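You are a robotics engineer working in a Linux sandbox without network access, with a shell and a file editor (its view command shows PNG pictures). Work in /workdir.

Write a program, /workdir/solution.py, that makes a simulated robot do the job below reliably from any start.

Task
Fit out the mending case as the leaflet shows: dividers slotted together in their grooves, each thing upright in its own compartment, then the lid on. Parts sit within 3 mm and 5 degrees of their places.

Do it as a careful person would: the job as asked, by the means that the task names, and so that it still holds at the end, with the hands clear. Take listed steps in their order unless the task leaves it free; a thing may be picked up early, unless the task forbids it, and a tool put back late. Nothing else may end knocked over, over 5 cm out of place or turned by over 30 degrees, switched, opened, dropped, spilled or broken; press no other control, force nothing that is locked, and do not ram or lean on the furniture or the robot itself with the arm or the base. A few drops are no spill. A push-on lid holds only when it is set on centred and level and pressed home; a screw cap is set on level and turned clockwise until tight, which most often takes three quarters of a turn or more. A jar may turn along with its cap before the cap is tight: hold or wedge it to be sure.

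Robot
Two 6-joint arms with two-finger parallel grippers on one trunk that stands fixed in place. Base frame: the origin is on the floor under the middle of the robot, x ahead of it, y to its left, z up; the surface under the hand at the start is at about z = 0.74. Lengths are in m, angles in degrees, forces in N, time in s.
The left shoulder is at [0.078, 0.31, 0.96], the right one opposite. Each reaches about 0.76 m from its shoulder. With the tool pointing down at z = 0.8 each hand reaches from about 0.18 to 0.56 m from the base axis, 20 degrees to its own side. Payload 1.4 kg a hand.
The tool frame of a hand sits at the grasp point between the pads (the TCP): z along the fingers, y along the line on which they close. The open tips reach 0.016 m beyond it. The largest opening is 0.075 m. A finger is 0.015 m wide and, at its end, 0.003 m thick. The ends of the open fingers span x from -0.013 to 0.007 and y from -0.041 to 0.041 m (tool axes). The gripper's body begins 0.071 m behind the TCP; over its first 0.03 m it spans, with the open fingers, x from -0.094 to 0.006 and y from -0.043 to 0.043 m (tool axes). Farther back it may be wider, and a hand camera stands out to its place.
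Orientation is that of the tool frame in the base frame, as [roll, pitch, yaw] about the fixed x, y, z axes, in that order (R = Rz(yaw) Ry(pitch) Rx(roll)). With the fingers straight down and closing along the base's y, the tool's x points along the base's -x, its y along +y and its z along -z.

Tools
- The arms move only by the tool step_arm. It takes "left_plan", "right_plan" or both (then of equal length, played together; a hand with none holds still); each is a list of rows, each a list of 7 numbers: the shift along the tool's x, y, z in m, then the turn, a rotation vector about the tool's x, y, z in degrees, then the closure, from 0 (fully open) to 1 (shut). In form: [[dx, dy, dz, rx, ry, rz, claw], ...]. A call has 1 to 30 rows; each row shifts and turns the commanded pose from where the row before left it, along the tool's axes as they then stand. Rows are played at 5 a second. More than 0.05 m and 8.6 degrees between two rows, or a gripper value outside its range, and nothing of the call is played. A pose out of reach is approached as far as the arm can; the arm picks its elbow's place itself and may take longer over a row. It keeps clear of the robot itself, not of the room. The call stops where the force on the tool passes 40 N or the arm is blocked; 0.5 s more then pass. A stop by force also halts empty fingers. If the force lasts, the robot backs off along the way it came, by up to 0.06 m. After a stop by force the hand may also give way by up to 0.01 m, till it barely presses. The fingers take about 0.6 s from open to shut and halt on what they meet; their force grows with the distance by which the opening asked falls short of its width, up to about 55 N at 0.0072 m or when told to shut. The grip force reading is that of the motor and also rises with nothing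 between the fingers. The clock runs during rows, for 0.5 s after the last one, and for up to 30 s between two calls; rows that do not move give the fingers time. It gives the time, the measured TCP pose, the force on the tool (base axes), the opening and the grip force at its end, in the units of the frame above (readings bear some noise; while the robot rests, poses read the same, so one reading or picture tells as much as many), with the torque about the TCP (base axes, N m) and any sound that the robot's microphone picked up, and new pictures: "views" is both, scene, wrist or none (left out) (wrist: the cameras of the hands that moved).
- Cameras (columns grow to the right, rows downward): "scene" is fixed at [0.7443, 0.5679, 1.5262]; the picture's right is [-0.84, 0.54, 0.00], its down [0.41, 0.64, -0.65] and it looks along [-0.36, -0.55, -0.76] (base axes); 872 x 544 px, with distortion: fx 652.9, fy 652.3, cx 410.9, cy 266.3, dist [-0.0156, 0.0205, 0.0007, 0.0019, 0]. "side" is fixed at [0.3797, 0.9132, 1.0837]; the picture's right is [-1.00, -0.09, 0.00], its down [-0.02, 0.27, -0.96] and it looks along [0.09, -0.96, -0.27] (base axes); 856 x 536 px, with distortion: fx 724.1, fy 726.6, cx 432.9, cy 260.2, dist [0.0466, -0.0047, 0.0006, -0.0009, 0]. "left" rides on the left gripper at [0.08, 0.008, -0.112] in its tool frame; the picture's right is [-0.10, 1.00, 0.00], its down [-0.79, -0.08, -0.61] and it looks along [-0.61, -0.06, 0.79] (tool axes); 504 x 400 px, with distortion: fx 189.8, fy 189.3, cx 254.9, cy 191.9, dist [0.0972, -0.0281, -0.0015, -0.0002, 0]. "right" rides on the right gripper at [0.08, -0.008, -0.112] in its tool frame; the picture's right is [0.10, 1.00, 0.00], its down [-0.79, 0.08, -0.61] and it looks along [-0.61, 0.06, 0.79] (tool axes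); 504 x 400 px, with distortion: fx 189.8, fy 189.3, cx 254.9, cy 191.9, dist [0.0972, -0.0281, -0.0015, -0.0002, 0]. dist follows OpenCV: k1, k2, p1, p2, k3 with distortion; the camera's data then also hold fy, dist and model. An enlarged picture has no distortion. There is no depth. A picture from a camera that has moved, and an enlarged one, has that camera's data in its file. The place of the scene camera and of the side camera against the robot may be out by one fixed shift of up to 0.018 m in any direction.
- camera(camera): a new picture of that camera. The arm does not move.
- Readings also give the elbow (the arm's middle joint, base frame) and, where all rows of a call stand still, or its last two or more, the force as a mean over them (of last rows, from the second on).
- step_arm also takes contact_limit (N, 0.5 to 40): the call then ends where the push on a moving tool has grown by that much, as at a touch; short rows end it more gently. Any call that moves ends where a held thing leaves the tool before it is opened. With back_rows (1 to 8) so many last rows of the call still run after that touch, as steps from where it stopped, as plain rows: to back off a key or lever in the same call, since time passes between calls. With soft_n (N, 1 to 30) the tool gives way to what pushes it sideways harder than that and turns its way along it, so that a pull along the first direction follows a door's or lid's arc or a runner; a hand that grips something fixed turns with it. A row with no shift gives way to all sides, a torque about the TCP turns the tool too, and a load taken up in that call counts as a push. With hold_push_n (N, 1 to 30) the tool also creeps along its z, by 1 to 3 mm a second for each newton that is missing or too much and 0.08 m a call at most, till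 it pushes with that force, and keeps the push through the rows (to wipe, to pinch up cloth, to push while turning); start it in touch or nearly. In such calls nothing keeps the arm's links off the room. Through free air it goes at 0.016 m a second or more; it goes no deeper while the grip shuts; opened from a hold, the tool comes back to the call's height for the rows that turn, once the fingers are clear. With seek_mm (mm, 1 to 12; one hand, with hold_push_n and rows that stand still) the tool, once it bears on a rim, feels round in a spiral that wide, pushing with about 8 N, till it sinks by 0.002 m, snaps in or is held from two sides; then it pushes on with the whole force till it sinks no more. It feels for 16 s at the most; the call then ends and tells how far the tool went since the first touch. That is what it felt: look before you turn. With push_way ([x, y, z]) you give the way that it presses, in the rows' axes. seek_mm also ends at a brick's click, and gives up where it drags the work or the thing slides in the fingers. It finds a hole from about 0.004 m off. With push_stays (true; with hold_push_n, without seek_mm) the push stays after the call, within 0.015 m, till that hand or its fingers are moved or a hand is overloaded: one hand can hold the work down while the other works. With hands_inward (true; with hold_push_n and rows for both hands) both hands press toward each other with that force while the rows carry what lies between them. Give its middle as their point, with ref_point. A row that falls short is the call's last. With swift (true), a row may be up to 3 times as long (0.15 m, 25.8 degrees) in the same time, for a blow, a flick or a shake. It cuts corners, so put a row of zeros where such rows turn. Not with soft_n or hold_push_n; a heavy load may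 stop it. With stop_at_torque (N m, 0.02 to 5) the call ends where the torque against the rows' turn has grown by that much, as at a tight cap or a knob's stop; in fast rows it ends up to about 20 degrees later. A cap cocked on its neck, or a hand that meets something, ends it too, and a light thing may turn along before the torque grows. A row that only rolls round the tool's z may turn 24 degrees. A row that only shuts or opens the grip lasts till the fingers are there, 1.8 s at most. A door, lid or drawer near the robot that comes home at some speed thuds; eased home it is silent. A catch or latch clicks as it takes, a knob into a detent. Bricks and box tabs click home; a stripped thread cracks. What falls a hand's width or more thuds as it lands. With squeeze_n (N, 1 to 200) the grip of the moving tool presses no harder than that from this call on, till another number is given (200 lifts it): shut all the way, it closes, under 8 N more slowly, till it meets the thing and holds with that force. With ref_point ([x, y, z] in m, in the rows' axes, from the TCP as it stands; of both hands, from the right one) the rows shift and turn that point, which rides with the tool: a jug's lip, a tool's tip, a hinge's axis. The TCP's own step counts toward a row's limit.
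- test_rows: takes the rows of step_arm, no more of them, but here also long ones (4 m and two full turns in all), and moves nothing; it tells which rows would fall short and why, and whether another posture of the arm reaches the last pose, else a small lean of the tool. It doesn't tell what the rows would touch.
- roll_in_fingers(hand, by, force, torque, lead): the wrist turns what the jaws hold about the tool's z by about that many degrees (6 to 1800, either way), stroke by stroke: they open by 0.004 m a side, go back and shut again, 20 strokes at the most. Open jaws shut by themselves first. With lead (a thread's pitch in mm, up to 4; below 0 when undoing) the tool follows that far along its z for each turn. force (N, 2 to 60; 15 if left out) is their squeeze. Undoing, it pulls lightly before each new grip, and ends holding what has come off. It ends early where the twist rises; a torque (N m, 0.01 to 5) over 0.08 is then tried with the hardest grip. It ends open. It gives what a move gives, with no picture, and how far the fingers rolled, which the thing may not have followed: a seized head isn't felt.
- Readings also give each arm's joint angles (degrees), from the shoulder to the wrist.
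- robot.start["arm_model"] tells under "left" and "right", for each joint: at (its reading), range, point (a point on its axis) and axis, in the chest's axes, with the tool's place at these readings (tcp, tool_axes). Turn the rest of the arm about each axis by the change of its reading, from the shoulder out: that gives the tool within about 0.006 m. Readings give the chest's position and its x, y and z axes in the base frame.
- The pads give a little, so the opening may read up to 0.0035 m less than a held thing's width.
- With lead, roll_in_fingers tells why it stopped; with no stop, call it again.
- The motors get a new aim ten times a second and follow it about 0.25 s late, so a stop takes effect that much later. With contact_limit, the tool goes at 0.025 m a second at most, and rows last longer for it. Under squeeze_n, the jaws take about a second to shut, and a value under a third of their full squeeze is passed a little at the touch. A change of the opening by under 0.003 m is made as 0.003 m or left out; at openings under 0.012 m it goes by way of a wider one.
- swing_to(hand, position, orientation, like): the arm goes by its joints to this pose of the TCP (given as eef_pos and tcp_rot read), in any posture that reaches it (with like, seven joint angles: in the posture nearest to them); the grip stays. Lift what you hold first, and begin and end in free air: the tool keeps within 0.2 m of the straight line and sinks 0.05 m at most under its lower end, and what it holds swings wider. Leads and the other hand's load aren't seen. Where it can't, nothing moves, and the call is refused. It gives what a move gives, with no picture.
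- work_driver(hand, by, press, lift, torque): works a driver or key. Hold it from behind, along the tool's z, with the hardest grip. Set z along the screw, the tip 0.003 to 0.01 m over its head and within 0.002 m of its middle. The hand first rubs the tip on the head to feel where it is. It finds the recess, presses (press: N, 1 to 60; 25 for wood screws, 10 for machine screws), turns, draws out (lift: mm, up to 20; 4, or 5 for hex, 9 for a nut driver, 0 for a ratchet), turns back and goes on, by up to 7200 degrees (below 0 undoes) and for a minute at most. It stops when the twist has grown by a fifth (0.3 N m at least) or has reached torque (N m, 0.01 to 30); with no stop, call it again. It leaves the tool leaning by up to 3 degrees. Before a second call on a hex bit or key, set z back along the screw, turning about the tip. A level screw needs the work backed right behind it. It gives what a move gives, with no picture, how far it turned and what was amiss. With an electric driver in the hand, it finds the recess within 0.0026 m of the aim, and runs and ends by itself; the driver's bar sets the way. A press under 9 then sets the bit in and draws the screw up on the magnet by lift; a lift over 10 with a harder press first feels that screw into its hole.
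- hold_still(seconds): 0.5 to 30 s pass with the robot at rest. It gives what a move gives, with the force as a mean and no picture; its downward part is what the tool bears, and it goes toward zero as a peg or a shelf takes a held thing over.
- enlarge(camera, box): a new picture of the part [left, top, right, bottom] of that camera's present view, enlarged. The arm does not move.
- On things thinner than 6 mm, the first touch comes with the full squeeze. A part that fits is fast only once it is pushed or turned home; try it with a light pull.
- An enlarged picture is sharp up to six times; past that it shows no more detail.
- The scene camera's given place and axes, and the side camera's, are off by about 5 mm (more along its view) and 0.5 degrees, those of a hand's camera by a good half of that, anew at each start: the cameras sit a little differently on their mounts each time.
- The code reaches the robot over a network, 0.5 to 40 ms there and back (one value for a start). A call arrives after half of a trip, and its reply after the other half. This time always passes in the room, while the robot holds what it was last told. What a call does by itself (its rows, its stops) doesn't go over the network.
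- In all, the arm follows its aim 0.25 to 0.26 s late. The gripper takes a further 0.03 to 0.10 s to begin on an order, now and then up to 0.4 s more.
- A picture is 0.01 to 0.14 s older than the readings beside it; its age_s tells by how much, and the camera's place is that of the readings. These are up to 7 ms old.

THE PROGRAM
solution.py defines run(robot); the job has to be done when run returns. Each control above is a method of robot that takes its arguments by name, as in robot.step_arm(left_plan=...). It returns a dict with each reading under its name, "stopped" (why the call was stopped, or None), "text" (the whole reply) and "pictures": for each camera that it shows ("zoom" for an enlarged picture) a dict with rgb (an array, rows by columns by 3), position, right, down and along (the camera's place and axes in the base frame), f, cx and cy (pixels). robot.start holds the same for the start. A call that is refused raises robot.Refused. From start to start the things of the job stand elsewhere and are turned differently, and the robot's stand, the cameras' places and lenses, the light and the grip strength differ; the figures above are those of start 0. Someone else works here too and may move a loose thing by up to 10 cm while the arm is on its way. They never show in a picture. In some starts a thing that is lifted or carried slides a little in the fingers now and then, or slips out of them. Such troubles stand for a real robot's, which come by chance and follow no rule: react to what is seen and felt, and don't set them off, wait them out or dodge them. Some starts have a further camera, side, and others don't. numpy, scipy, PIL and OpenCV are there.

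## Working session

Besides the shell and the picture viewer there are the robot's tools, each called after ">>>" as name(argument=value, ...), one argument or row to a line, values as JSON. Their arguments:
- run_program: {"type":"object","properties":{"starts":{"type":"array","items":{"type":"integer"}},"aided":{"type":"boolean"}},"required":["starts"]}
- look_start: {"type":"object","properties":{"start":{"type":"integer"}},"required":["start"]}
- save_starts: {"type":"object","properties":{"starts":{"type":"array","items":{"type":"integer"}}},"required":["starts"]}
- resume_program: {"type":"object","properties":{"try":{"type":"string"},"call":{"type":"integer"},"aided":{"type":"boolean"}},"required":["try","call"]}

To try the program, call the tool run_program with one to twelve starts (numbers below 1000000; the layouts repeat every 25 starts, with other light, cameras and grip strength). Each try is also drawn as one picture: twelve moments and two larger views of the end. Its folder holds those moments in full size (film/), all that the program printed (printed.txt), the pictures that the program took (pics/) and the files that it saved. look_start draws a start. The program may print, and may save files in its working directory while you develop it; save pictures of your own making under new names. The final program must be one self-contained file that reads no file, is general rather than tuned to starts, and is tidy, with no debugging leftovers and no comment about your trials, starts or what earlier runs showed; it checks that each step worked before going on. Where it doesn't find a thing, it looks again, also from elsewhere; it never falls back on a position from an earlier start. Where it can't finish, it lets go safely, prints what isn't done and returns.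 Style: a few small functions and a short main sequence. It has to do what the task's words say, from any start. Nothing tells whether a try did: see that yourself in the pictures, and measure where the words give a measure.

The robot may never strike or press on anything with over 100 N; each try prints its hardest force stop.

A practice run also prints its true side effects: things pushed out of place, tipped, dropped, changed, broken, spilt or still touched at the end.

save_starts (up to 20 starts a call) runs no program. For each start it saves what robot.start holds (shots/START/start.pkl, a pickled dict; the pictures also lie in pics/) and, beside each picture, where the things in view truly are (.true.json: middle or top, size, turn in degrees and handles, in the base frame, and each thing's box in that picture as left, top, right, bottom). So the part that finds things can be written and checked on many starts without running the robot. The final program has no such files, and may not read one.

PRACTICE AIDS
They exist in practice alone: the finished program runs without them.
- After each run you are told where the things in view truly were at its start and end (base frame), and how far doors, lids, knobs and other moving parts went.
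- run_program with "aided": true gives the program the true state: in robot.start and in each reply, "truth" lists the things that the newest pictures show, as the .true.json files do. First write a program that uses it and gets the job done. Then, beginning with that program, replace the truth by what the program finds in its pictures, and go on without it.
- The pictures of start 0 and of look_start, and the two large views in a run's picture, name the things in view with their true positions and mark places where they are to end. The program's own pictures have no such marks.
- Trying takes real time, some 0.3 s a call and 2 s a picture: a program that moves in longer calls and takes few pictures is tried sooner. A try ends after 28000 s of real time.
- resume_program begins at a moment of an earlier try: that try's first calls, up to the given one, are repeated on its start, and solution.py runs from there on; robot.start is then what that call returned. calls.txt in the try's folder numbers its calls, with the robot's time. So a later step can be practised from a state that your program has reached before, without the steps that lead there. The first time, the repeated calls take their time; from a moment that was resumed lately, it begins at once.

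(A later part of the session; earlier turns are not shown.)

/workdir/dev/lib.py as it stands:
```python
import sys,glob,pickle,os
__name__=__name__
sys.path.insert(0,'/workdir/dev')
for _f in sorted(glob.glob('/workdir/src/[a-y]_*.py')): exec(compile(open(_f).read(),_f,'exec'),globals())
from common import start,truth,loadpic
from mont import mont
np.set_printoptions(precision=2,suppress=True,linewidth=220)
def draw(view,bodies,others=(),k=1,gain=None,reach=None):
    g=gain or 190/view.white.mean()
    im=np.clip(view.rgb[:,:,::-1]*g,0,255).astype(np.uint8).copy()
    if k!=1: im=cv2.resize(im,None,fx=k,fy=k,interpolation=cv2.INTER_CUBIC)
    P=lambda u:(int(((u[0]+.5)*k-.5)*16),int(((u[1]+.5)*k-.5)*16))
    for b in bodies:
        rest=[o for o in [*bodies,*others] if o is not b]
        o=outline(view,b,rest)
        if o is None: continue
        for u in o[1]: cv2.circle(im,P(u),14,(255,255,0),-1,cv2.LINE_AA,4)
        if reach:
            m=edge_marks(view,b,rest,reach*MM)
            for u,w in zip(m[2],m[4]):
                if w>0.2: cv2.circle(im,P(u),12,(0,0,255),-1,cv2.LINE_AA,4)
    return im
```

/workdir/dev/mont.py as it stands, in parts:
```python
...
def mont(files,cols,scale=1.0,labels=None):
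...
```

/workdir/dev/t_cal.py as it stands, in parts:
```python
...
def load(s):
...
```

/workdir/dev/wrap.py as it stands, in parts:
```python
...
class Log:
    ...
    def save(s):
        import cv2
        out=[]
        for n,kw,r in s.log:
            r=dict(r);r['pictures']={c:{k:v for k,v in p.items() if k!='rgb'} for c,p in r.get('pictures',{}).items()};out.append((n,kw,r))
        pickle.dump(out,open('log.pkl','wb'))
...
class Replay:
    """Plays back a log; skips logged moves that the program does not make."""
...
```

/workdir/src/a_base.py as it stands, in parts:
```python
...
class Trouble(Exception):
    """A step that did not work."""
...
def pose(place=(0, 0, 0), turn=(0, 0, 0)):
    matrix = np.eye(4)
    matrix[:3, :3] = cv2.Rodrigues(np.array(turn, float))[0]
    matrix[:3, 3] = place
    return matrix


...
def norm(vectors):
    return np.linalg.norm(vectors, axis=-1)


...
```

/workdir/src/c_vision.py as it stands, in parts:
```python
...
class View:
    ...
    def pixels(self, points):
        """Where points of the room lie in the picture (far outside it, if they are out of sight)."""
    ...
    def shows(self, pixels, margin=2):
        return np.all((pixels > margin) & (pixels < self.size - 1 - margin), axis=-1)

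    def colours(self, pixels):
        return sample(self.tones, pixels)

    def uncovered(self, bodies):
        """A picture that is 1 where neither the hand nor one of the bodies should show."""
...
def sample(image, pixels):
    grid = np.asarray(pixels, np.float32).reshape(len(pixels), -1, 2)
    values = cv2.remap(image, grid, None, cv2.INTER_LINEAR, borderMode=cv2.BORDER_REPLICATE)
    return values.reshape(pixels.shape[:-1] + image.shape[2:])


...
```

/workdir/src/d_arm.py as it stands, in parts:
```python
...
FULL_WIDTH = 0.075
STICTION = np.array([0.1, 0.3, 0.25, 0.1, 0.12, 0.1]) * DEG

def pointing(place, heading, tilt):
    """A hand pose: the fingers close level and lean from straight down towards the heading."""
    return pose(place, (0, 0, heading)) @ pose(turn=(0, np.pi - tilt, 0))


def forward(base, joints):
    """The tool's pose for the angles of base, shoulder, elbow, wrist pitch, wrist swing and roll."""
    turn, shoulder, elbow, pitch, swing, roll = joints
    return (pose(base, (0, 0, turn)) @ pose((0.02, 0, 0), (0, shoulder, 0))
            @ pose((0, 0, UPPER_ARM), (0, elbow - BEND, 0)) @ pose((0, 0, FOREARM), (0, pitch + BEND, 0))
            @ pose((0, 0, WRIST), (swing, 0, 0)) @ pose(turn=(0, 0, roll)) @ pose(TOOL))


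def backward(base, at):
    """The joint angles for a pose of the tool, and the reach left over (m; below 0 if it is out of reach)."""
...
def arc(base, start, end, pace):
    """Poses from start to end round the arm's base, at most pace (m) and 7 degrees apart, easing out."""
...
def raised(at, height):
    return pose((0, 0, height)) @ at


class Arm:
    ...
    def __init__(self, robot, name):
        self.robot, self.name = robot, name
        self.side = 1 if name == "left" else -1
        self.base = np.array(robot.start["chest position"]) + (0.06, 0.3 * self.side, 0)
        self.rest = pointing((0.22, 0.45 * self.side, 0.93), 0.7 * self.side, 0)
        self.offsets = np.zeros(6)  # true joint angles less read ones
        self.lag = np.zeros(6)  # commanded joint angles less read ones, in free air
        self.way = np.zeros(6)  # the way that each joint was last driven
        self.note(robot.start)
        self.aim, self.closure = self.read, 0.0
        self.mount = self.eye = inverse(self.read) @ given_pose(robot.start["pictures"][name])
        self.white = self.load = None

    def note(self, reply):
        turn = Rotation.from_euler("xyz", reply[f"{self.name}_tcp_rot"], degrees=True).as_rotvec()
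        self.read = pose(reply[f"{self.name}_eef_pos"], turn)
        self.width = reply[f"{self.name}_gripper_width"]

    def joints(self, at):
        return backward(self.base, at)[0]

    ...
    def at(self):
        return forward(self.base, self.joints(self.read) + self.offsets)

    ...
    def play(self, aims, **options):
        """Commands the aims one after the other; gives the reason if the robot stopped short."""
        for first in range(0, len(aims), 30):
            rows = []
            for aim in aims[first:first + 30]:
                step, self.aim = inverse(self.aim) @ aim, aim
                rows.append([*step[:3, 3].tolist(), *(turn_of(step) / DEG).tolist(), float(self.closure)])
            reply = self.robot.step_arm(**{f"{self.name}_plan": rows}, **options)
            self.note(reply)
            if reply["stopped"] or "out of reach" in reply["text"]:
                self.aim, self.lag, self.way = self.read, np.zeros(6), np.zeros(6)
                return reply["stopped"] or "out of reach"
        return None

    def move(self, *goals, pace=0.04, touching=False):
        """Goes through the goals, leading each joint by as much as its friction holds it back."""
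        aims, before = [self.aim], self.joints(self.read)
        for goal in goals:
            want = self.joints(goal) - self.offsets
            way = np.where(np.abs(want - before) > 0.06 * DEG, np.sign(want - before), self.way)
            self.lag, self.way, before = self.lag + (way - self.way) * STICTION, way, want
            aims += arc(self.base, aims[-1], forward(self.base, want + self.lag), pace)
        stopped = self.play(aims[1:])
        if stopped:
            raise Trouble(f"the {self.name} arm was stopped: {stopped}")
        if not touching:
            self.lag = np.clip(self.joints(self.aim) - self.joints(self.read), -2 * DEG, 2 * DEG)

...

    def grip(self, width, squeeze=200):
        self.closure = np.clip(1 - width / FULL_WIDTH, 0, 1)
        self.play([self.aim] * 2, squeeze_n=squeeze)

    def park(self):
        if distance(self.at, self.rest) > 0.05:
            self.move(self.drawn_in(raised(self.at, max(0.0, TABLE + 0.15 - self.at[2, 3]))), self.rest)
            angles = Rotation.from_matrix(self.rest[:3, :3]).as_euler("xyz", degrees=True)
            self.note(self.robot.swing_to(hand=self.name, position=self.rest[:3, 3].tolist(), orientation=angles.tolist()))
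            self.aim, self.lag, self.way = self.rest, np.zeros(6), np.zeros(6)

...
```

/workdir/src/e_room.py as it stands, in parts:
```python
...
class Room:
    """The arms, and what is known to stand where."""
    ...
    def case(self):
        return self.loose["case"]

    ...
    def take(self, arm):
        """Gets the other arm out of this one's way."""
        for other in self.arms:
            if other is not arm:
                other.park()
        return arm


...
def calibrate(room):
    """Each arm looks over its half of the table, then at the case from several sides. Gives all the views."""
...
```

```bash
cd /workdir; dev/py - <<'EOF'
import numpy as np
np.set_printoptions(precision=1,suppress=True,linewidth=200)
A=np.array([np.load(f'runs/011_start{s}/servo.npy') for s in (1,4,14,17)])*1000
print(A.shape)
print('rms per stage'); print(np.sqrt((A**2).mean((0,1))))
print('max'); print(np.abs(A).max((0,1)))
print(A[0,:4].reshape(4,-1)); print(A[2,6:10].reshape(4,-1))
EOF
cat dev/common.py dev/col2.py dev/mont.py /tmp/a.py /tmp/b.py
```

```text
(4, 12, 5, 3)
rms per stage
[[1.2 1.5 2.1]
 [1.1 1.1 2.1]
 [1.1 1.1 1.8]
 [1.4 1.4 2.2]
 [1.2 1.2 1.8]]
max
[[3.1 5.  6.7]
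 [2.7 3.3 8.1]
 [2.4 3.2 9. ]
 [3.8 3.9 6.6]
 [3.1 4.  4.3]]
[[ 0.  -0.7  0.9 -0.2  0.5 -0.1  0.5  0.5  0.2 -0.6 -0.4 -1.3  0.8  0.2  2.3]
 [-0.4  0.9  2.2 -0.5 -1.3 -3.3  1.2  1.6  1.1 -1.3 -2.2  0.5 -0.2  0.8 -1.1]
 [ 0.6  0.5  0.2 -0.6  0.5 -0.3 -0.  -0.7 -1.5  1.5  2.1  4.6 -1.5 -1.9 -2.6]
 [-0.4 -0.5 -0.9  0.5  0.6  0.6 -0.4 -0.3 -1.   1.5  1.7  2.1 -0.7 -1.3 -0.8]]
[[-1.3  0.7 -1.3  0.2 -0.1  0.2  0.5 -0.9  0.4  0.5 -0.1  0.8 -0.5  0.2 -0.4]
 [-0.9 -0.5 -0.   0.3  1.  -0.8  0.  -0.5  0.1  0.5  0.3  0.2  0.1  0.   0.4]
 [ 0.4  0.3  0.3 -1.  -0.6 -0.2 -0.3  1.3 -1.9  1.4 -2.   3.  -1.5  0.4 -1.8]
 [ 0.2  1.4 -1.2  1.1 -1.7  1.3 -0.4  0.2 -0.3  0.7  1.3  0.1 -0.8  0.1  0.2]]
import json,pickle,numpy as np,cv2
def start(s): return pickle.load(open(f'/workdir/shots/{s}/start.pkl','rb'))
def truth(s):
    T={}
    for c in ['scene','left','right','side']:
        try: d=json.load(open(f'/workdir/shots/{s}/pics/000_{c}.true.json'))
        except: continue
        for t in d['things']: T[(t['name'],tuple(t['centre']))]=t
    return list(T.values())
def loadpic(path):
    d=json.load(open(path[:-4]+'.json'))
    for k in ('position','right','down','along','dist'):
        if k in d: d[k]=np.array(d[k],float)
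    d['rgb']=cv2.imread(path)[:,:,::-1].copy()
    return d
def proj(p,X):
    R=np.array([p['right'],p['down'],p['along']])
    c=(np.asarray(X,float)-p['position'])@R.T
    x=c[...,0]/c[...,2];y=c[...,1]/c[...,2]
    if 'dist' in p:
        k1,k2,p1,p2,k3=p['dist'];r=x*x+y*y;g=1+k1*r+k2*r*r+k3*r**3
        x,y=x*g+2*p1*x*y+p2*(r+2*x*x),y*g+p1*(r+2*y*y)+2*p2*x*y
    return np.stack([x*p['f']+p['cx'],y*p.get('fy',p['f'])+p['cy']],-1)
def topdown(p,x0=0.15,x1=0.95,y0=-0.45,y1=0.6,res=0.0025,z=0.76):
    xs=np.arange(x1,x0,-res);ys=np.arange(y1,y0,-res)
    X,Y=np.meshgrid(xs,ys,indexing='ij')
    uv=proj(p,np.stack([X,Y,np.full_like(X,z)],-1)).astype(np.float32)
    return cv2.remap(p['rgb'],uv[...,0],uv[...,1],cv2.INTER_LINEAR)
from lib import *
from collections import defaultdict
NAME={'grey darning wool':'grey wool','brown darning wool':'brown wool','blue darning wool':'blue wool','black darning wool':'black wool','purple needle case':'needle case','orange pin pot':'pin pot','yellow beeswax block':'wax'}
def white0(v):
    g=np.mgrid[0.3:0.7:0.01,-0.3:0.4:0.01].reshape(2,-1).T
    px=v.pixels(np.c_[g,np.full(len(g),TABLE)]);c=sample(v.rgb,px[v.shows(px)][:,None])[:,0]
    b=c.mean(1);sat=(c.max(1)-c.min(1))/(b+1)
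    return np.median(c[(sat<0.25)&(b>np.percentile(b,45))],0)
def bodies(T):
    B=[]
    for t in T:
        n=NAME.get(t['name'],t['name']);x,y=t['centre'][:2]
        if n in THINGS: B.append(Body(n,THINGS[n],standing(x,y)))
        elif 'divider' in n: B.append(Body(n,LONG if 'long' in n else SHORT,standing(x,y,t['yaw']*DEG,TABLE+FLOOR)))
        elif n=='mending case': B.insert(0,Body(n,CASE,standing(x,y,t['yaw']*DEG)))
    d=[b for b in B if 'divider' in b.name]
    if len(d)==5: B.append(Body('rack',RACK,standing(*np.mean([b.at[:2,3] for b in d],0),yaw_of(d[0].at))))
    return B
def collect(v,B,D):
    for b in B:
        P=v.pixels(apply(b.at,np.concatenate([x.corners for x in b.solids])));lo,hi=P.min(0),P.max(0)
        px=np.random.default_rng(0).uniform(lo,hi,(300,2));px=px[v.shows(px)]
        if not len(px): continue
        e=max(1.2,0.003*v.focal[0]/norm(b.at[:3,3]-v.at[:3,3]))*(0.4 if 'div' in b.name else 1)
        H=cast(v,px+e*np.array([[0,0],[1,0],[-1,0],[0,1],[0,-1]])[:,None],B).reshape(5,-1)
        Pn=np.array([[x.paint if x else 'table' for x in r] for r in H]);ok=(Pn==Pn[0]).all(0)&(Pn[0]==b.solids[-1].paint)
        D[b.solids[-1].paint].append(v.colours(px[:,None])[ok,0])
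def report(D):
    for p in D:
        c=np.concatenate(D[p]);b=c.mean(1);print('%-7s'%p,end=' ')
        for q in(3,15,50,85,97):
            m=np.abs(b-np.percentile(b,q))<2.5
            print(tuple(int(x) for x in np.median(c[m],0).round()),'%.0f'%norm(1.48*np.median(np.abs(c[m]-np.median(c[m],0)),0)),end=' ')
        print()
if __name__=='__main__':
    D=defaultdict(list)
    for p in 'grey brown blue black red white green purple orange yellow pink wood gold ply rack'.split(): PAINTS.setdefault(p,[(0,0,0),(1,1,1)])
    for s in range(40):
        st=start(s);B=bodies(truth(s))
        for cam in('scene','side'):
            v=View(st['pictures'][cam]);v.white=white0(v)
            b,f=fit([v],B[0],[],[12,12,12,.5,.5,.3],reaches=(25,12,6,3))
            if f<0.8: continue
            v.at=B[0].at@inverse(b.at)@v.at
            collect(v,B,D)
    report(D)
    D=defaultdict(list)
    st=pickle.load(open('runs/009_start0/log.pkl','rb'))[0][2];B=bodies(truth(0))
    B2=[Body(n,THINGS[n],standing(*p)) for n,p in(('chalk',(.360,-.2132)),('thimble',(.3748,-.1314)),('stand',(.3693,-.0558)))]+[Body('lid',LID,standing(.57,.32,-.05))]
    for c,ns in(('side',range(3,9)),('scene',range(10,16))):
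        v=View(st['pictures'][c]);v.white=white0(v)
        b,f=fit([v],B[0],[],[12,12,12,.5,.5,.5],reaches=(25,12,6,3,2));corr=B[0].at@inverse(b.at)
        for n in ns:
            p=loadpic(f'runs/009_start0/pics/{n:03d}_zoom.png');collect(View(p,corr@given_pose(p),v.white),B+B2,D)
    report({k:D[k] for k in('pink','gold','wood','case','white')})
import sys,cv2,numpy as np
def mont(files,cols,scale=1.0,labels=None):
    ims=[cv2.imread(f) if isinstance(f,str) else f for f in files]
    ims=[cv2.resize(i,None,fx=scale,fy=scale,interpolation=cv2.INTER_AREA if scale<1 else cv2.INTER_CUBIC) for i in ims]
    h=max(i.shape[0] for i in ims); w=max(i.shape[1] for i in ims)
    rows=(len(ims)+cols-1)//cols
    out=np.zeros((rows*h,cols*w,3),np.uint8)
    for k,i in enumerate(ims):
        r,c=divmod(k,cols)
        out[r*h:r*h+i.shape[0],c*w:c*w+i.shape[1]]=i
        if labels: cv2.putText(out,str(labels[k]),(c*w+4,r*h+18),0,0.6,(0,255,255),2)
    return out
if __name__=='__main__':
    out,cols,scale=sys.argv[1],int(sys.argv[2]),float(sys.argv[3])
    fs=sys.argv[4:]
    cv2.imwrite(out,mont(fs,cols,scale,[f.replace('pics/','')[-24:-4] for f in fs]))
from lib import *
from wrap import *
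from col2 import bodies
import time
class R: pass
for s in(0,2,10,12,19,21):
    L=pickle.load(open(f'runs/010_start{s}/log.pkl','rb'));r=R();r.start=L[0][2];room=Room(r);shots=[];views=[]
    for arm,n in zip(room.arms,(4,3)):
        own=[]
        for _,kw,rep in L[1:]:
            if arm.name in rep['pictures']:
                r.camera=lambda camera:rep;own.append(arm.look())
        arm.white=table_colour(own[:n])
        for v in own: v.white=arm.white
        find_eye(arm,own[:n])
        if 'case' not in room.loose: room.loose['case']=Body('case',CASE,sightings(own[1:n],CASE,[],1)[0][0])
        for v in own[n:]:
            arm.orient(v);c=sight_case(v,room.case.at)
            if c: shots.append((arm,v,inverse(v.at)@c.at));adjust(room,shots)
        views+=[(arm,v) for v in own]
    views=[a.orient(v) for a,v in views]
    B=bodies(truth(s));G=np.array([np.r_[g[:3,3]*1000,turn_of(g)/DEG] for g in(inverse(room.case.at)@v.at@seen for a,v,seen in shots)])
    print(s,len(shots),room.left.offsets/DEG,room.right.offsets/DEG,'case err',(room.case.at-B[0].at)[:2,3]*1000,'%.1f'%(wrap(yaw_of(room.case.at)-yaw_of(B[0].at),np.pi)/DEG),'mean',G.mean(0)[2:5],'sd',G.std(0))
    pickle.dump((views,room.case.at),open(f'/tmp/views{s}.pkl','wb'))
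    T=B[0].at@pose(turn=(0,0,np.pi*round(yaw_of(inverse(B[0].at)@room.case.at)/np.pi)))
    for arm in room.arms:
        def res(z,raw=False):
            arm.offsets=z[:6]*DEG;C=T@pose(turn=(0,0,z[6]*DEG));g=[inverse(C)@arm.orient(v).at@seen for a,v,seen in shots if a is arm]
            G=np.array([np.r_[x[:3,3]*1000,turn_of(x)/DEG] for x in g])
            return G if raw else np.r_[z[:6]/3,z[6]/.3,(G/(1.2,1.2,1.2,.5,.5,.3)).ravel()]
        r=least_squares(res,np.zeros(7));print('      ',r.x,'+-',np.sqrt(np.diag(np.linalg.inv(r.jac.T@r.jac)))[:6],'rms',np.sqrt((res(r.x,True)**2).mean(0)))
from lib import *
from col2 import bodies
import time
for s in(0,2,10,12,19,21):
    views,C=pickle.load(open(f'/tmp/views{s}.pkl','rb'));T={b.name:b for b in bodies(truth(s))};fix=T['mending case'].at@pose(turn=(0,0,np.pi*round(yaw_of(inverse(T['mending case'].at)@C)/np.pi)))@inverse(C)
    B=[Body('case',CASE,C)];t=time.time();print('--',s)
    for n,sol in [('lid',LID),('rack',racked(RACK))]+list(THINGS.items()):
        S=sightings(views,sol,B,2);at=S[0][0];b=Body(n,sol,at);B.append(b)
        e=((fix@at-T[n].at)[:2,3]*1000).round().tolist() if n in T else (fix@at)[:2,3].round(3).tolist()
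        print('%s %.2f/%.2f %s;'%(n[:5],S[0][1],S[1][1],e),end=' ')
    print('%.1f s'%(time.time()-t))
```

```bash
cd /workdir; cat > dev/lagan.py <<'EOF'
from lib import *
from wrap import *
class R: pass
def series(d,name):
    L=pickle.load(open(d+'/log.pkl','rb'));r=R();r.start=L[0][2];a=Arm(r,name);aim=a.read;out=[]
    for n,kw,rep in L[1:]:
        if n=='swing_to' and kw['hand']==name: aim=a.rest;a.note(rep);out.append((a.joints(aim),a.joints(a.read),aim,a.read,rep,0))
        if n=='step_arm' and name+'_plan' in kw:
            for row in kw[name+'_plan']: aim=aim@pose(row[:3],np.array(row[3:6])*DEG)
            a.note(rep);out.append((a.joints(aim),a.joints(a.read),aim,a.read,rep,len(kw[name+'_plan'])))
    return out
if __name__=='__main__':
    S=series('runs/011_start1','right')
    print(S[-1][4]['text'][:900])
    for i in range(len(S)-31,len(S)-11):
        q,r=S[i][:2];q0,r0=S[i-1][:2]
        print(S[i][5],'dcmd',(q-q0)/DEG,'dread',(r-r0)/DEG,'lag',(q-r)/DEG)
EOF
dev/py dev/lagan.py
```

```text
t: 107.8
left_eef_pos: [0.2196, 0.4497, 0.9302]
left_tcp_rot: [-179.9, -0.1, -139.9]
left_ft_force: [0.4, -0.2, 1.1]
left_wrist_torque: [0.0, 0.01, 0.0]
left_gripper_width: 0.075
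left_grasp_force: 0.0
left_joint angles: [-42.7, -0.8, 0.0, 116.8, 64.0, 89.9, -2.6]
left_elbow: [0.0721, 0.3109, 1.2241]
right_eef_pos: [0.219, -0.4492, 0.9299]
right_tcp_rot: [-179.9, -0.3, 139.6]
right_ft_force: [1.5, -0.5, 0.1]
right_wrist_torque: [-0.02, 0.03, -0.06]
right_gripper_width: 0.075
right_grasp_force: 0.1
right_joint angles: [-42.6, -0.7, 0.0, 116.8, 64.2, 90.2, -2.2]
right_elbow: [0.0731, -0.3109, 1.2239]
chest position: [0.0001, -0.0001, 0.9599]
chest axes: [[1.0, 0.0, 0.0], [0.0, 1.0, 0.0], [0.0, 0.0, 1.0]]
4 dcmd [-0.    1.82  0.5  -2.08  0.   -0.32] dread [ 0.09  1.99  0.16 -1.76  0.15 -0.07] lag [-0.03  0.36  0.04 -0.07 -0.09 -0.25]
3 dcmd [-0.29 -0.77  0.34 -0.33 -0.38 -0.05] dread [-0.23 -0.03  0.02 -0.13 -0.62 -0.23] lag [-0.09 -0.38  0.36 -0.27  0.15 -0.07]
3 dcmd [ 0.34 -0.14  0.33 -0.2   0.72  0.38] dread [ 0.14 -0.25  0.84 -0.65  0.38  0.18] lag [ 0.11 -0.27 -0.15  0.18  0.49  0.14]
4 dcmd [ 0.01  1.36  0.26 -0.97  0.1   0.01] dread [ 0.11  0.56  0.2  -0.94  0.63  0.13] lag [ 0.01  0.54 -0.09  0.16 -0.05  0.02]
10 dcmd [-11.71   9.02 -26.76  35.5   -5.58   7.23] dread [-11.48   9.71 -27.44  36.14  -5.52   7.43] lag [-0.22 -0.16  0.59 -0.49 -0.1  -0.18]
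5 dcmd [ 0.04  1.11  2.97 -3.54  0.45 -0.33] dread [-0.04  0.8   3.16 -3.59  0.24  0.01] lag [-0.14  0.15  0.4  -0.43  0.11 -0.52]
4 dcmd [ 0.28 -0.89 -0.69  0.06 -0.03 -0.14] dread [ 0.2  -0.33 -0.35 -0.22  0.08 -0.32] lag [-0.05 -0.41  0.06 -0.15 -0.01 -0.34]
3 dcmd [-0.31  0.03  0.66  0.48 -0.36  0.38] dread [-0.23 -0.42  0.87  0.24 -0.2  -0.03] lag [-0.13  0.04 -0.15  0.08 -0.17  0.07]
4 dcmd [ 0.32  1.37  0.52 -1.72  0.32  0.21] dread [ 0.2   0.66  1.01 -2.09  0.07  0.14] lag [-0.02  0.75 -0.64  0.45  0.09  0.14]
9 dcmd [ 10.52 -11.38  16.21 -12.36   3.81  -0.6 ] dread [ 10.52 -11.13  15.72 -12.04   3.89  -0.2 ] lag [-0.01  0.5  -0.15  0.13 -0.   -0.27]
4 dcmd [-0.04  0.62  2.5  -3.19 -0.34 -0.24] dread [-0.02  0.74  2.31 -3.01 -0.34 -0.37] lag [-0.03  0.38  0.04 -0.06 -0.01 -0.14]
3 dcmd [-0.02 -0.72  0.19 -0.19  0.48  0.33] dread [-0.08 -0.15  0.58 -0.56  0.19 -0.01] lag [ 0.02 -0.2  -0.35  0.32  0.28  0.19]
3 dcmd [ 0.06  0.02 -0.89  0.57  0.04  0.13] dread [ 0.12 -0.   -1.34  1.    0.21  0.4 ] lag [-0.05 -0.17  0.11 -0.11  0.11 -0.07]
5 dcmd [-0.27  1.19  2.35 -2.29 -0.41 -0.47] dread [-0.08  0.46  2.63 -2.47 -0.13 -0.12] lag [-0.23  0.55 -0.18  0.07 -0.17 -0.42]
8 dcmd [ -5.52 -12.42  14.08   3.54   2.49  12.64] dread [ -5.5  -12.23  13.95   3.76   2.32  12.34] lag [-0.25  0.37 -0.06 -0.14  0.01 -0.12]
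4 dcmd [-0.05  1.51  1.02 -2.82 -0.31  0.07] dread [-0.    1.77  0.43 -2.32  0.02  0.06] lag [-0.29  0.11  0.53 -0.64 -0.32 -0.12]
3 dcmd [-0.05 -0.86  0.59 -0.5  -0.09  0.  ] dread [-0.14 -0.5   1.26 -1.18 -0.31  0.13] lag [-0.2  -0.25 -0.14  0.04 -0.1  -0.24]
3 dcmd [ 0.29  0.84 -1.17  0.88  0.46 -0.33] dread [ 0.19  0.39 -1.39  1.09  0.4  -0.07] lag [-0.1   0.2   0.09 -0.17 -0.04 -0.5 ]
4 dcmd [-0.3   0.54  2.05 -2.13 -0.42 -0.05] dread [-0.19  0.33  2.1  -2.3  -0.31 -0.33] lag [-0.21  0.41  0.04  0.   -0.16 -0.22]
9 dcmd [ -1.36  29.93 -60.77  28.45  -2.83  -9.29] dread [ -1.45  30.5  -61.46  29.04  -2.9   -9.05] lag [-0.12 -0.17  0.73 -0.58 -0.09 -0.46]
```

```bash
cd /workdir; cat > solution.py <<'EOF'
import sys,os,time
sys.path.insert(0,'/workdir/dev')
from lib import *
from wrap import Log
BAND=np.array([0.14,0.45,-0.4,0.15,0.2,0.15])*DEG
def shake(a,centre,amps,hold):
    q=a.joints(centre);aims=[]
    for i,k in enumerate(amps): aims+=[forward(a.base,q+BAND*k*(-1)**i)]*hold
    return aims+[centre]
V=[([],1),(np.linspace(3,.5,8),1),(np.linspace(2,.5,10),2),(np.linspace(2.5,.5,20),1),(np.linspace(1.8,.6,6),2)]
def run(robot):
    robot=Log(robot)
    try:
        room=Room(robot)
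        rng=np.random.default_rng(1);rec=[]
        for a in room.arms[::-1]:
            room.take(a)
            for i in range(5):
              g0=pointing((rng.uniform(.36,.5),rng.uniform(-.05,.1),0.85),rng.uniform(-.6,.1)*a.side,rng.uniform(20,35)*DEG)
              for amps,hold in V:
                E=[];g=g0
                a.play(arc(a.base,a.aim,raised(g,0.05),.04));a.play(arc(a.base,a.aim,g,.02));lag=np.zeros(3)
                for k in range(4):
                    if k==3: g=pose(np.append(rng.normal(size=2)*1.5*MM,-4*MM))@g
                    a.play(shake(a,pose(lag)@g,amps,hold));e=(a.read-g)[:3,3];E.append(e);lag-=e
                rec.append(E)
        np.save('servo.npy',rec)
    finally: robot.save()
EOF
```

```text
(no output)
```

>>> run_program(
  starts=[3],
)

```text
start 3: the program ran to its end; ended at 787 s after 304 calls; force stops 0; side effects: none; picture: runs/012_start3/film.png
truly, at the start (base frame, m): mending case middle [0.511, 0.23, 0.754], turned -89.0 degrees; long divider middle [0.569, 0.035, 0.757], turned -165.0 degrees; long divider middle [0.588, -0.033, 0.757], turned -165.0 degrees; short divider middle [0.56, 0.068, 0.757], turned -165.0 degrees; short divider middle [0.578, 0.001, 0.757], turned -165.0 degrees; short divider middle [0.597, -0.067, 0.757], turned -165.0 degrees; grey darning wool middle [0.337, 0.208, 0.761], turned 146.0 degrees; brown darning wool middle [0.297, 0.395, 0.761], turned 74.0 degrees; blue darning wool middle [0.291, 0.062, 0.761], turned -165.0 degrees; black darning wool middle [0.329, -0.093, 0.761], turned 161.0 degrees; red button tube middle [0.34, 0.497, 0.762], turned 58.0 degrees; white button tube middle [0.529, 0.377, 0.762], turned 155.0 degrees; green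 button tube middle [0.352, 0.026, 0.762], turned -82.0 degrees; purple needle case middle [0.403, 0.087, 0.763], turned 25.0 degrees; orange pin pot middle [0.334, 0.139, 0.758], turned 7.0 degrees; yellow beeswax block middle [0.248, 0.174, 0.757], turned 172.0 degrees
truly, at the end (base frame, m): mending case middle [0.511, 0.23, 0.754], turned -89.0 degrees; long divider middle [0.569, 0.035, 0.757], turned -165.0 degrees; long divider middle [0.588, -0.033, 0.757], turned -165.0 degrees; short divider middle [0.56, 0.068, 0.757], turned -165.0 degrees; short divider middle [0.578, 0.001, 0.757], turned -165.0 degrees; short divider middle [0.597, -0.067, 0.757], turned -165.0 degrees; grey darning wool middle [0.337, 0.208, 0.761], turned 146.0 degrees; brown darning wool middle [0.297, 0.395, 0.761], turned 74.0 degrees; blue darning wool middle [0.291, 0.062, 0.761], turned -165.0 degrees; black darning wool middle [0.329, -0.093, 0.761], turned 161.0 degrees; red button tube middle [0.34, 0.497, 0.762], turned 58.0 degrees; white button tube middle [0.529, 0.377, 0.762], turned 155.0 degrees; green button tube middle [0.352, 0.026, 0.762], turned -82.0 degrees; purple needle case middle [0.403, 0.087, 0.763], turned 25.0 degrees; orange pin pot middle [0.334, 0.139, 0.758], turned 7.0 degrees; yellow beeswax block middle [0.248, 0.174, 0.757], turned 172.0 degrees
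```

```bash
cd /workdir; dev/py - <<'EOF'
import numpy as np
np.set_printoptions(precision=2,suppress=True,linewidth=200)
A=np.load('runs/012_start3/servo.npy').reshape(10,5,4,3)*1000
print(np.sqrt((A**2).mean(0)).reshape(5,-1)); print(np.abs(A).max(0).reshape(5,-1))
EOF
```

```text
[[1.88 1.96 4.36 0.74 0.45 1.8  0.71 0.72 1.76 0.7  0.78 1.54]
 [1.45 1.27 4.23 0.33 0.89 0.83 0.61 0.56 0.92 0.89 0.58 0.89]
 [1.05 0.9  1.49 0.52 0.47 1.36 0.62 0.89 1.18 0.44 0.76 0.97]
 [0.86 0.83 1.68 0.74 0.39 1.03 0.37 0.71 0.71 0.53 0.58 0.98]
 [1.65 1.7  2.84 0.58 0.72 0.72 0.47 0.5  1.12 0.77 0.35 0.66]]
[[ 5.27  4.41 10.1   1.42  0.89  4.8   1.53  1.89  5.2   1.21  1.5   3.5 ]
 [ 3.57  3.31 13.    0.55  2.01  1.7   1.14  1.01  1.7   1.65  1.19  2.  ]
 [ 1.76  2.09  3.4   0.91  0.97  2.9   1.22  1.69  3.2   0.88  1.49  2.5 ]
 [ 1.48  1.79  4.2   1.56  0.73  2.    0.84  1.11  1.2   0.81  1.34  2.4 ]
 [ 4.27  3.81  7.9   1.06  1.29  1.5   0.86  0.91  1.9   1.61  0.73  1.3 ]]
```

```bash
cd /workdir; dev/py - <<'EOF'
from lagan import *
np.set_printoptions(precision=1,suppress=True,linewidth=200)
A=np.load('runs/012_start3/servo.npy').reshape(10,5,4,3)*1000
print(A[:,:,0].reshape(10,-1))
np.set_printoptions(precision=2,suppress=True,linewidth=200)
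S=series('runs/012_start3','right')
i0=np.argmax([ (q[3]-q[2])[2,3]**2 for q in S]);
for i in range(i0-4,i0+8):
    q,r=S[i][:2];print(S[i][5],'t',S[i][4]['t'],'lag',(q-r)/DEG,'err',(S[i][3]-S[i][2])[:3,3]*1000,'spare %.3f'%backward(np.array([.06,-.3,.96]),S[i][2])[1],S[i][4]['right_joint angles'],(r/DEG).round(1))
EOF
```

```text
[[-0.3  0.5  4.  -0.9  0.2 -0.9 -1.8  1.4 -0.6 -0.8  0.  -0.5 -0.5  0.6 -1.6]
 [-0.3  1.7  2.3 -0.3 -0.2 -0.9  0.6  0.2  0.6 -0.1 -0.2 -0.5  0.5  0.2  1.1]
 [ 1.2 -0.3  3.5  0.7  0.1  0.3  0.2 -0.3 -0.4  1.1  1.3  1.7  1.   2.6  2.1]
 [ 0.1  3.9  5.2  0.9  1.7  1.3  1.2  2.1 -0.5  1.2  1.8  0.9  0.6  2.  -0.8]
 [ 5.3  4.4 10.1  3.6  3.3 13.  -1.7 -0.7 -3.4 -0.7  0.   4.2  4.3  3.8  7.9]
 [ 0.2 -0.7  3.5 -1.4  0.1 -0.9  0.  -0.  -0.7 -0.4 -0.9  0.3 -1.1  0.3 -0.8]
 [-1.8  0.4 -2.  -1.5  0.6 -1.5 -1.3  0.2 -1.8 -1.5  0.1 -0.6 -2.3  1.5 -2. ]
 [-1.2 -0.3  2.6 -1.4  1.  -0.9 -1.3  0.8 -0.6 -1.2  0.  -1.2  0.1 -0.3 -0.6]
 [ 0.4 -0.3  1.8 -0.2  0.6 -1.2 -0.1  0.5 -1.8  0.   1.  -1.7  0.6  0.8 -1.6]
 [ 1.  -0.1  1.   0.2  0.6 -1.   0.2  0.4 -1.5  0.1  0.2 -1.2 -0.7 -0.5 -1.4]]
21 t 362.4 lag [  0.49   1.31 -16.52  15.67   0.28   0.64] err [ -6.48 -12.76 -70.4 ] spare -0.031 [44.8, 66.6, 0.0, 30.9, 62.5, 109.0, 42.2] [44.8 67.  30.3 62.9 19.  42.2]
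21 t 367.1 lag [  0.5    0.65 -15.78  15.47   0.16   0.88] err [ -5.41 -12.44 -72.4 ] spare -0.030 [44.7, 68.2, 0.0, 29.3, 62.8, 109.1, 42.0] [44.7 68.1 29.5 62.6 19.1 41.9]
21 t 371.9 lag [  0.61   0.86 -15.95  15.39   0.41   0.78] err [ -5.24 -12.74 -71.5 ] spare -0.030 [44.7, 67.4, 0.0, 30.1, 62.7, 108.9, 42.1] [44.7 67.6 29.7 63.  18.8 42.1]
21 t 376.6 lag [  0.56   2.12 -18.89  17.05   0.38   0.91] err [ -5.87 -12.88 -72.7 ] spare -0.028 [44.9, 66.8, 0.0, 32.7, 60.8, 109.0, 42.1] [44.8 66.8 32.7 60.9 18.9 42.1]
4 t 377.5 lag [ 0.47 -9.87  0.    8.41  0.34  0.91] err [ -11.49  -17.37 -106.9 ] spare -0.052 [44.8, 72.1, 0.0, 16.6, 73.4, 108.9, 42.0] [44.8 73.5 13.8 74.8 18.9 41.9]
3 t 378.6 lag [  0.42  -0.22 -17.07  19.35   0.39   0.89] err [ -4.95  -9.99 -90.03] spare -0.044 [44.8, 65.7, 0.0, 30.7, 60.5, 108.9, 42.2] [44.8 65.6 30.8 60.4 18.9 42.2]
13 t 381.8 lag [  0.46  -1.48 -16.29  18.04   0.18   0.65] err [ -7.65 -13.89 -99.23] spare -0.044 [44.8, 66.5, 0.0, 30.7, 61.3, 109.1, 42.4] [44.7 66.8 30.1 61.7 19.1 42.4]
13 t 384.9 lag [  0.49   2.63 -25.06  22.93   0.28   0.76] err [ -6.83 -13.18 -98.76] spare -0.035 [44.7, 63.2, 0.0, 38.8, 56.3, 109.0, 42.4] [44.7 63.2 38.8 56.3 19.1 42.4]
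13 t 388.0 lag [  0.48   3.24 -26.29  23.44   0.3    0.8 ] err [ -7.26 -13.39 -98.62] spare -0.034 [44.8, 62.7, 0.0, 40.0, 55.8, 109.0, 42.4] [44.8 62.6 40.1 55.8 19.  42.3]
13 t 391.2 lag [  0.5    3.53 -26.99  23.67   0.27   0.67] err [ -7.11 -13.48 -98.41] spare -0.032 [44.5, 62.6, 0.0, 40.9, 55.0, 108.9, 42.2] [44.5 62.7 40.8 55.1 19.  42.2]
29 t 397.5 lag [  2.98  -3.07 -19.98  22.79   0.05   3.15] err [  -2.92  -15.38 -100.03] spare 0.003 [-43.0, -0.3, 0.0, 118.7, 61.5, 88.1, -2.5] [-43.   -0.3 118.7  61.5  -1.9  -2.6]
0 t 398.2 lag [ 0.12 -0.19 -0.02 -0.01  0.19  0.03] err [-0.1  0.2 -0.7] spare 0.044 [-42.8, -0.5, 0.0, 116.8, 64.0, 89.8, -2.6] [-42.8  -0.5 116.7  63.9  -0.2  -2.6]
```

```bash
cd /workdir; dev/py - <<'EOF'
import numpy as np
np.set_printoptions(precision=2,suppress=True,linewidth=200)
A=np.delete(np.load('runs/012_start3/servo.npy').reshape(10,5,4,3)*1000,4,0)
print(np.sqrt((A**2).mean(0)).reshape(5,-1)); print(np.abs(A).max(0).reshape(5,-1))
EOF
```

```text
[[0.91 1.46 3.12 0.75 0.47 1.72 0.55 0.43 1.85 0.74 0.8  1.13]
 [0.95 0.75 1.04 0.35 0.66 0.79 0.63 0.58 0.87 0.83 0.61 0.66]
 [0.95 0.92 1.09 0.54 0.5  1.4  0.61 0.9  0.64 0.45 0.62 1.02]
 [0.88 0.88 1.08 0.7  0.4  0.86 0.39 0.74 0.69 0.51 0.61 0.95]
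 [1.   1.27 1.43 0.52 0.69 0.75 0.47 0.52 1.18 0.81 0.37 0.69]]
[[1.78 3.89 5.2  1.42 0.89 4.8  1.38 0.99 5.2  1.21 1.5  2.6 ]
 [1.48 1.69 1.5  0.55 1.49 1.7  1.14 1.01 1.7  1.65 1.19 1.1 ]
 [1.76 2.09 1.8  0.91 0.97 2.9  1.22 1.69 1.5  0.88 1.12 2.5 ]
 [1.48 1.79 1.7  1.56 0.73 1.6  0.84 1.11 1.2  0.81 1.34 2.4 ]
 [2.28 2.61 2.1  1.06 1.29 1.5  0.86 0.91 1.9  1.61 0.73 1.3 ]]
```

```bash
cd /workdir; dev/py - <<'EOF'
import re
p='src/d_arm.py';s=open(p).read()
s=s.replace("STICTION = np.array([0.1, 0.3, 0.25, 0.1, 0.12, 0.1]) * DEG","STICTION = np.array([0.14, 0.45, -0.4, 0.15, 0.2, 0.15]) * DEG")
s=s.replace("        self.way = np.zeros(6)  # the way that each joint was last driven\n","")
s=s.replace("self.aim, self.lag, self.way = self.read, np.zeros(6), np.zeros(6)","self.aim = self.read")
s=s.replace("self.aim, self.lag, self.way = self.rest, np.zeros(6), np.zeros(6)","self.aim, self.lag = self.rest, np.zeros(6)")
a=s.index("    def move(self");b=s.index("    def grip(self")
s=s[:a]+'''    def move(self, *goals, pace=0.04, exact=False):
        """Goes through the goals. exact: ends in a dying tremble, which works the joints free of their friction."""
        aims = [self.aim]
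        for goal in goals:
            joints = self.joints(goal) - self.offsets + self.lag
            aims += arc(self.base, aims[-1], forward(self.base, joints), pace)
        if exact:
            aims += [forward(self.base, joints + STICTION * size) for size in (3, -2.6, 2.3, -2, 1.6, -1.2, 0.9, -0.5, 0)]
        stopped = self.play(aims[1:])
        if stopped:
            raise Trouble(f"the {self.name} arm was stopped: {stopped}")
        if exact:
            self.lag = 0.3 * self.lag + 0.7 * np.clip(joints - self.joints(self.read), -1.5 * DEG, 1.5 * DEG)

'''+s[b:]
open(p,'w').write(s)
EOF
cat > dev/mkviews.py <<'EOF'
# calibrated views of logged runs -> /tmp/views{s}.pkl
from lib import *
from wrap import *
for d in sys.argv[1:]:
    s=int(d.split('start')[1]);r=Replay(d);room=Room(r)
    views=calibrate(room)
    pickle.dump((views,room.case.at),open(f'/tmp/views{s}.pkl','wb'));print(s,room.case.at[:2,3]*1000,len(views))
EOF
dev/py dev/mkviews.py runs/011_start{1,4,14,17}; ls /tmp/views*
```

```text
1 [490.98  67.3 ] 18
4 [543.3  178.96] 18
14 [602.09 169.55] 18
17 [534.16  11.34] 18
/tmp/views0.pkl
/tmp/views1.pkl
/tmp/views10.pkl
/tmp/views12.pkl
/tmp/views14.pkl
/tmp/views17.pkl
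/tmp/views19.pkl
/tmp/views2.pkl
/tmp/views21.pkl
/tmp/views4.pkl
```

```bash
cd /workdir; cat > dev/top.py <<'EOF'
# top-down mosaic of views
from lib import *
def mosaic(views,z=TABLE+0.03,res=0.002,x=(0.2,0.85),y=(-0.45,0.62)):
    X,Y=np.meshgrid(np.arange(x[1],x[0],-res),np.arange(y[1],y[0],-res),indexing='ij');P=np.dstack([X,Y,np.full_like(X,z)])
    best=np.zeros(X.shape);im=np.zeros(X.shape+(3,))
    for v in views:
        u=v.pixels(P);d=P-v.at[:3,3];w=v.shows(u)*sample(v.uncovered([]),u)*(-d[...,2]/norm(d))**3/norm(d)
        m=w>best;im[m]=v.colours(u)[m];best=np.maximum(best,w)
    return np.clip(im[:,:,::-1]*1.8,0,255).astype(np.uint8)
if __name__=='__main__':
    S=[int(a) for a in sys.argv[1:]]
    cv2.imwrite('view/m.png',mont([mosaic(pickle.load(open(f'/tmp/views{s}.pkl','rb'))[0]) for s in S],2,1.3,S))
EOF
dev/py dev/top.py 1 4 14 17
```

```text
(no output)
```

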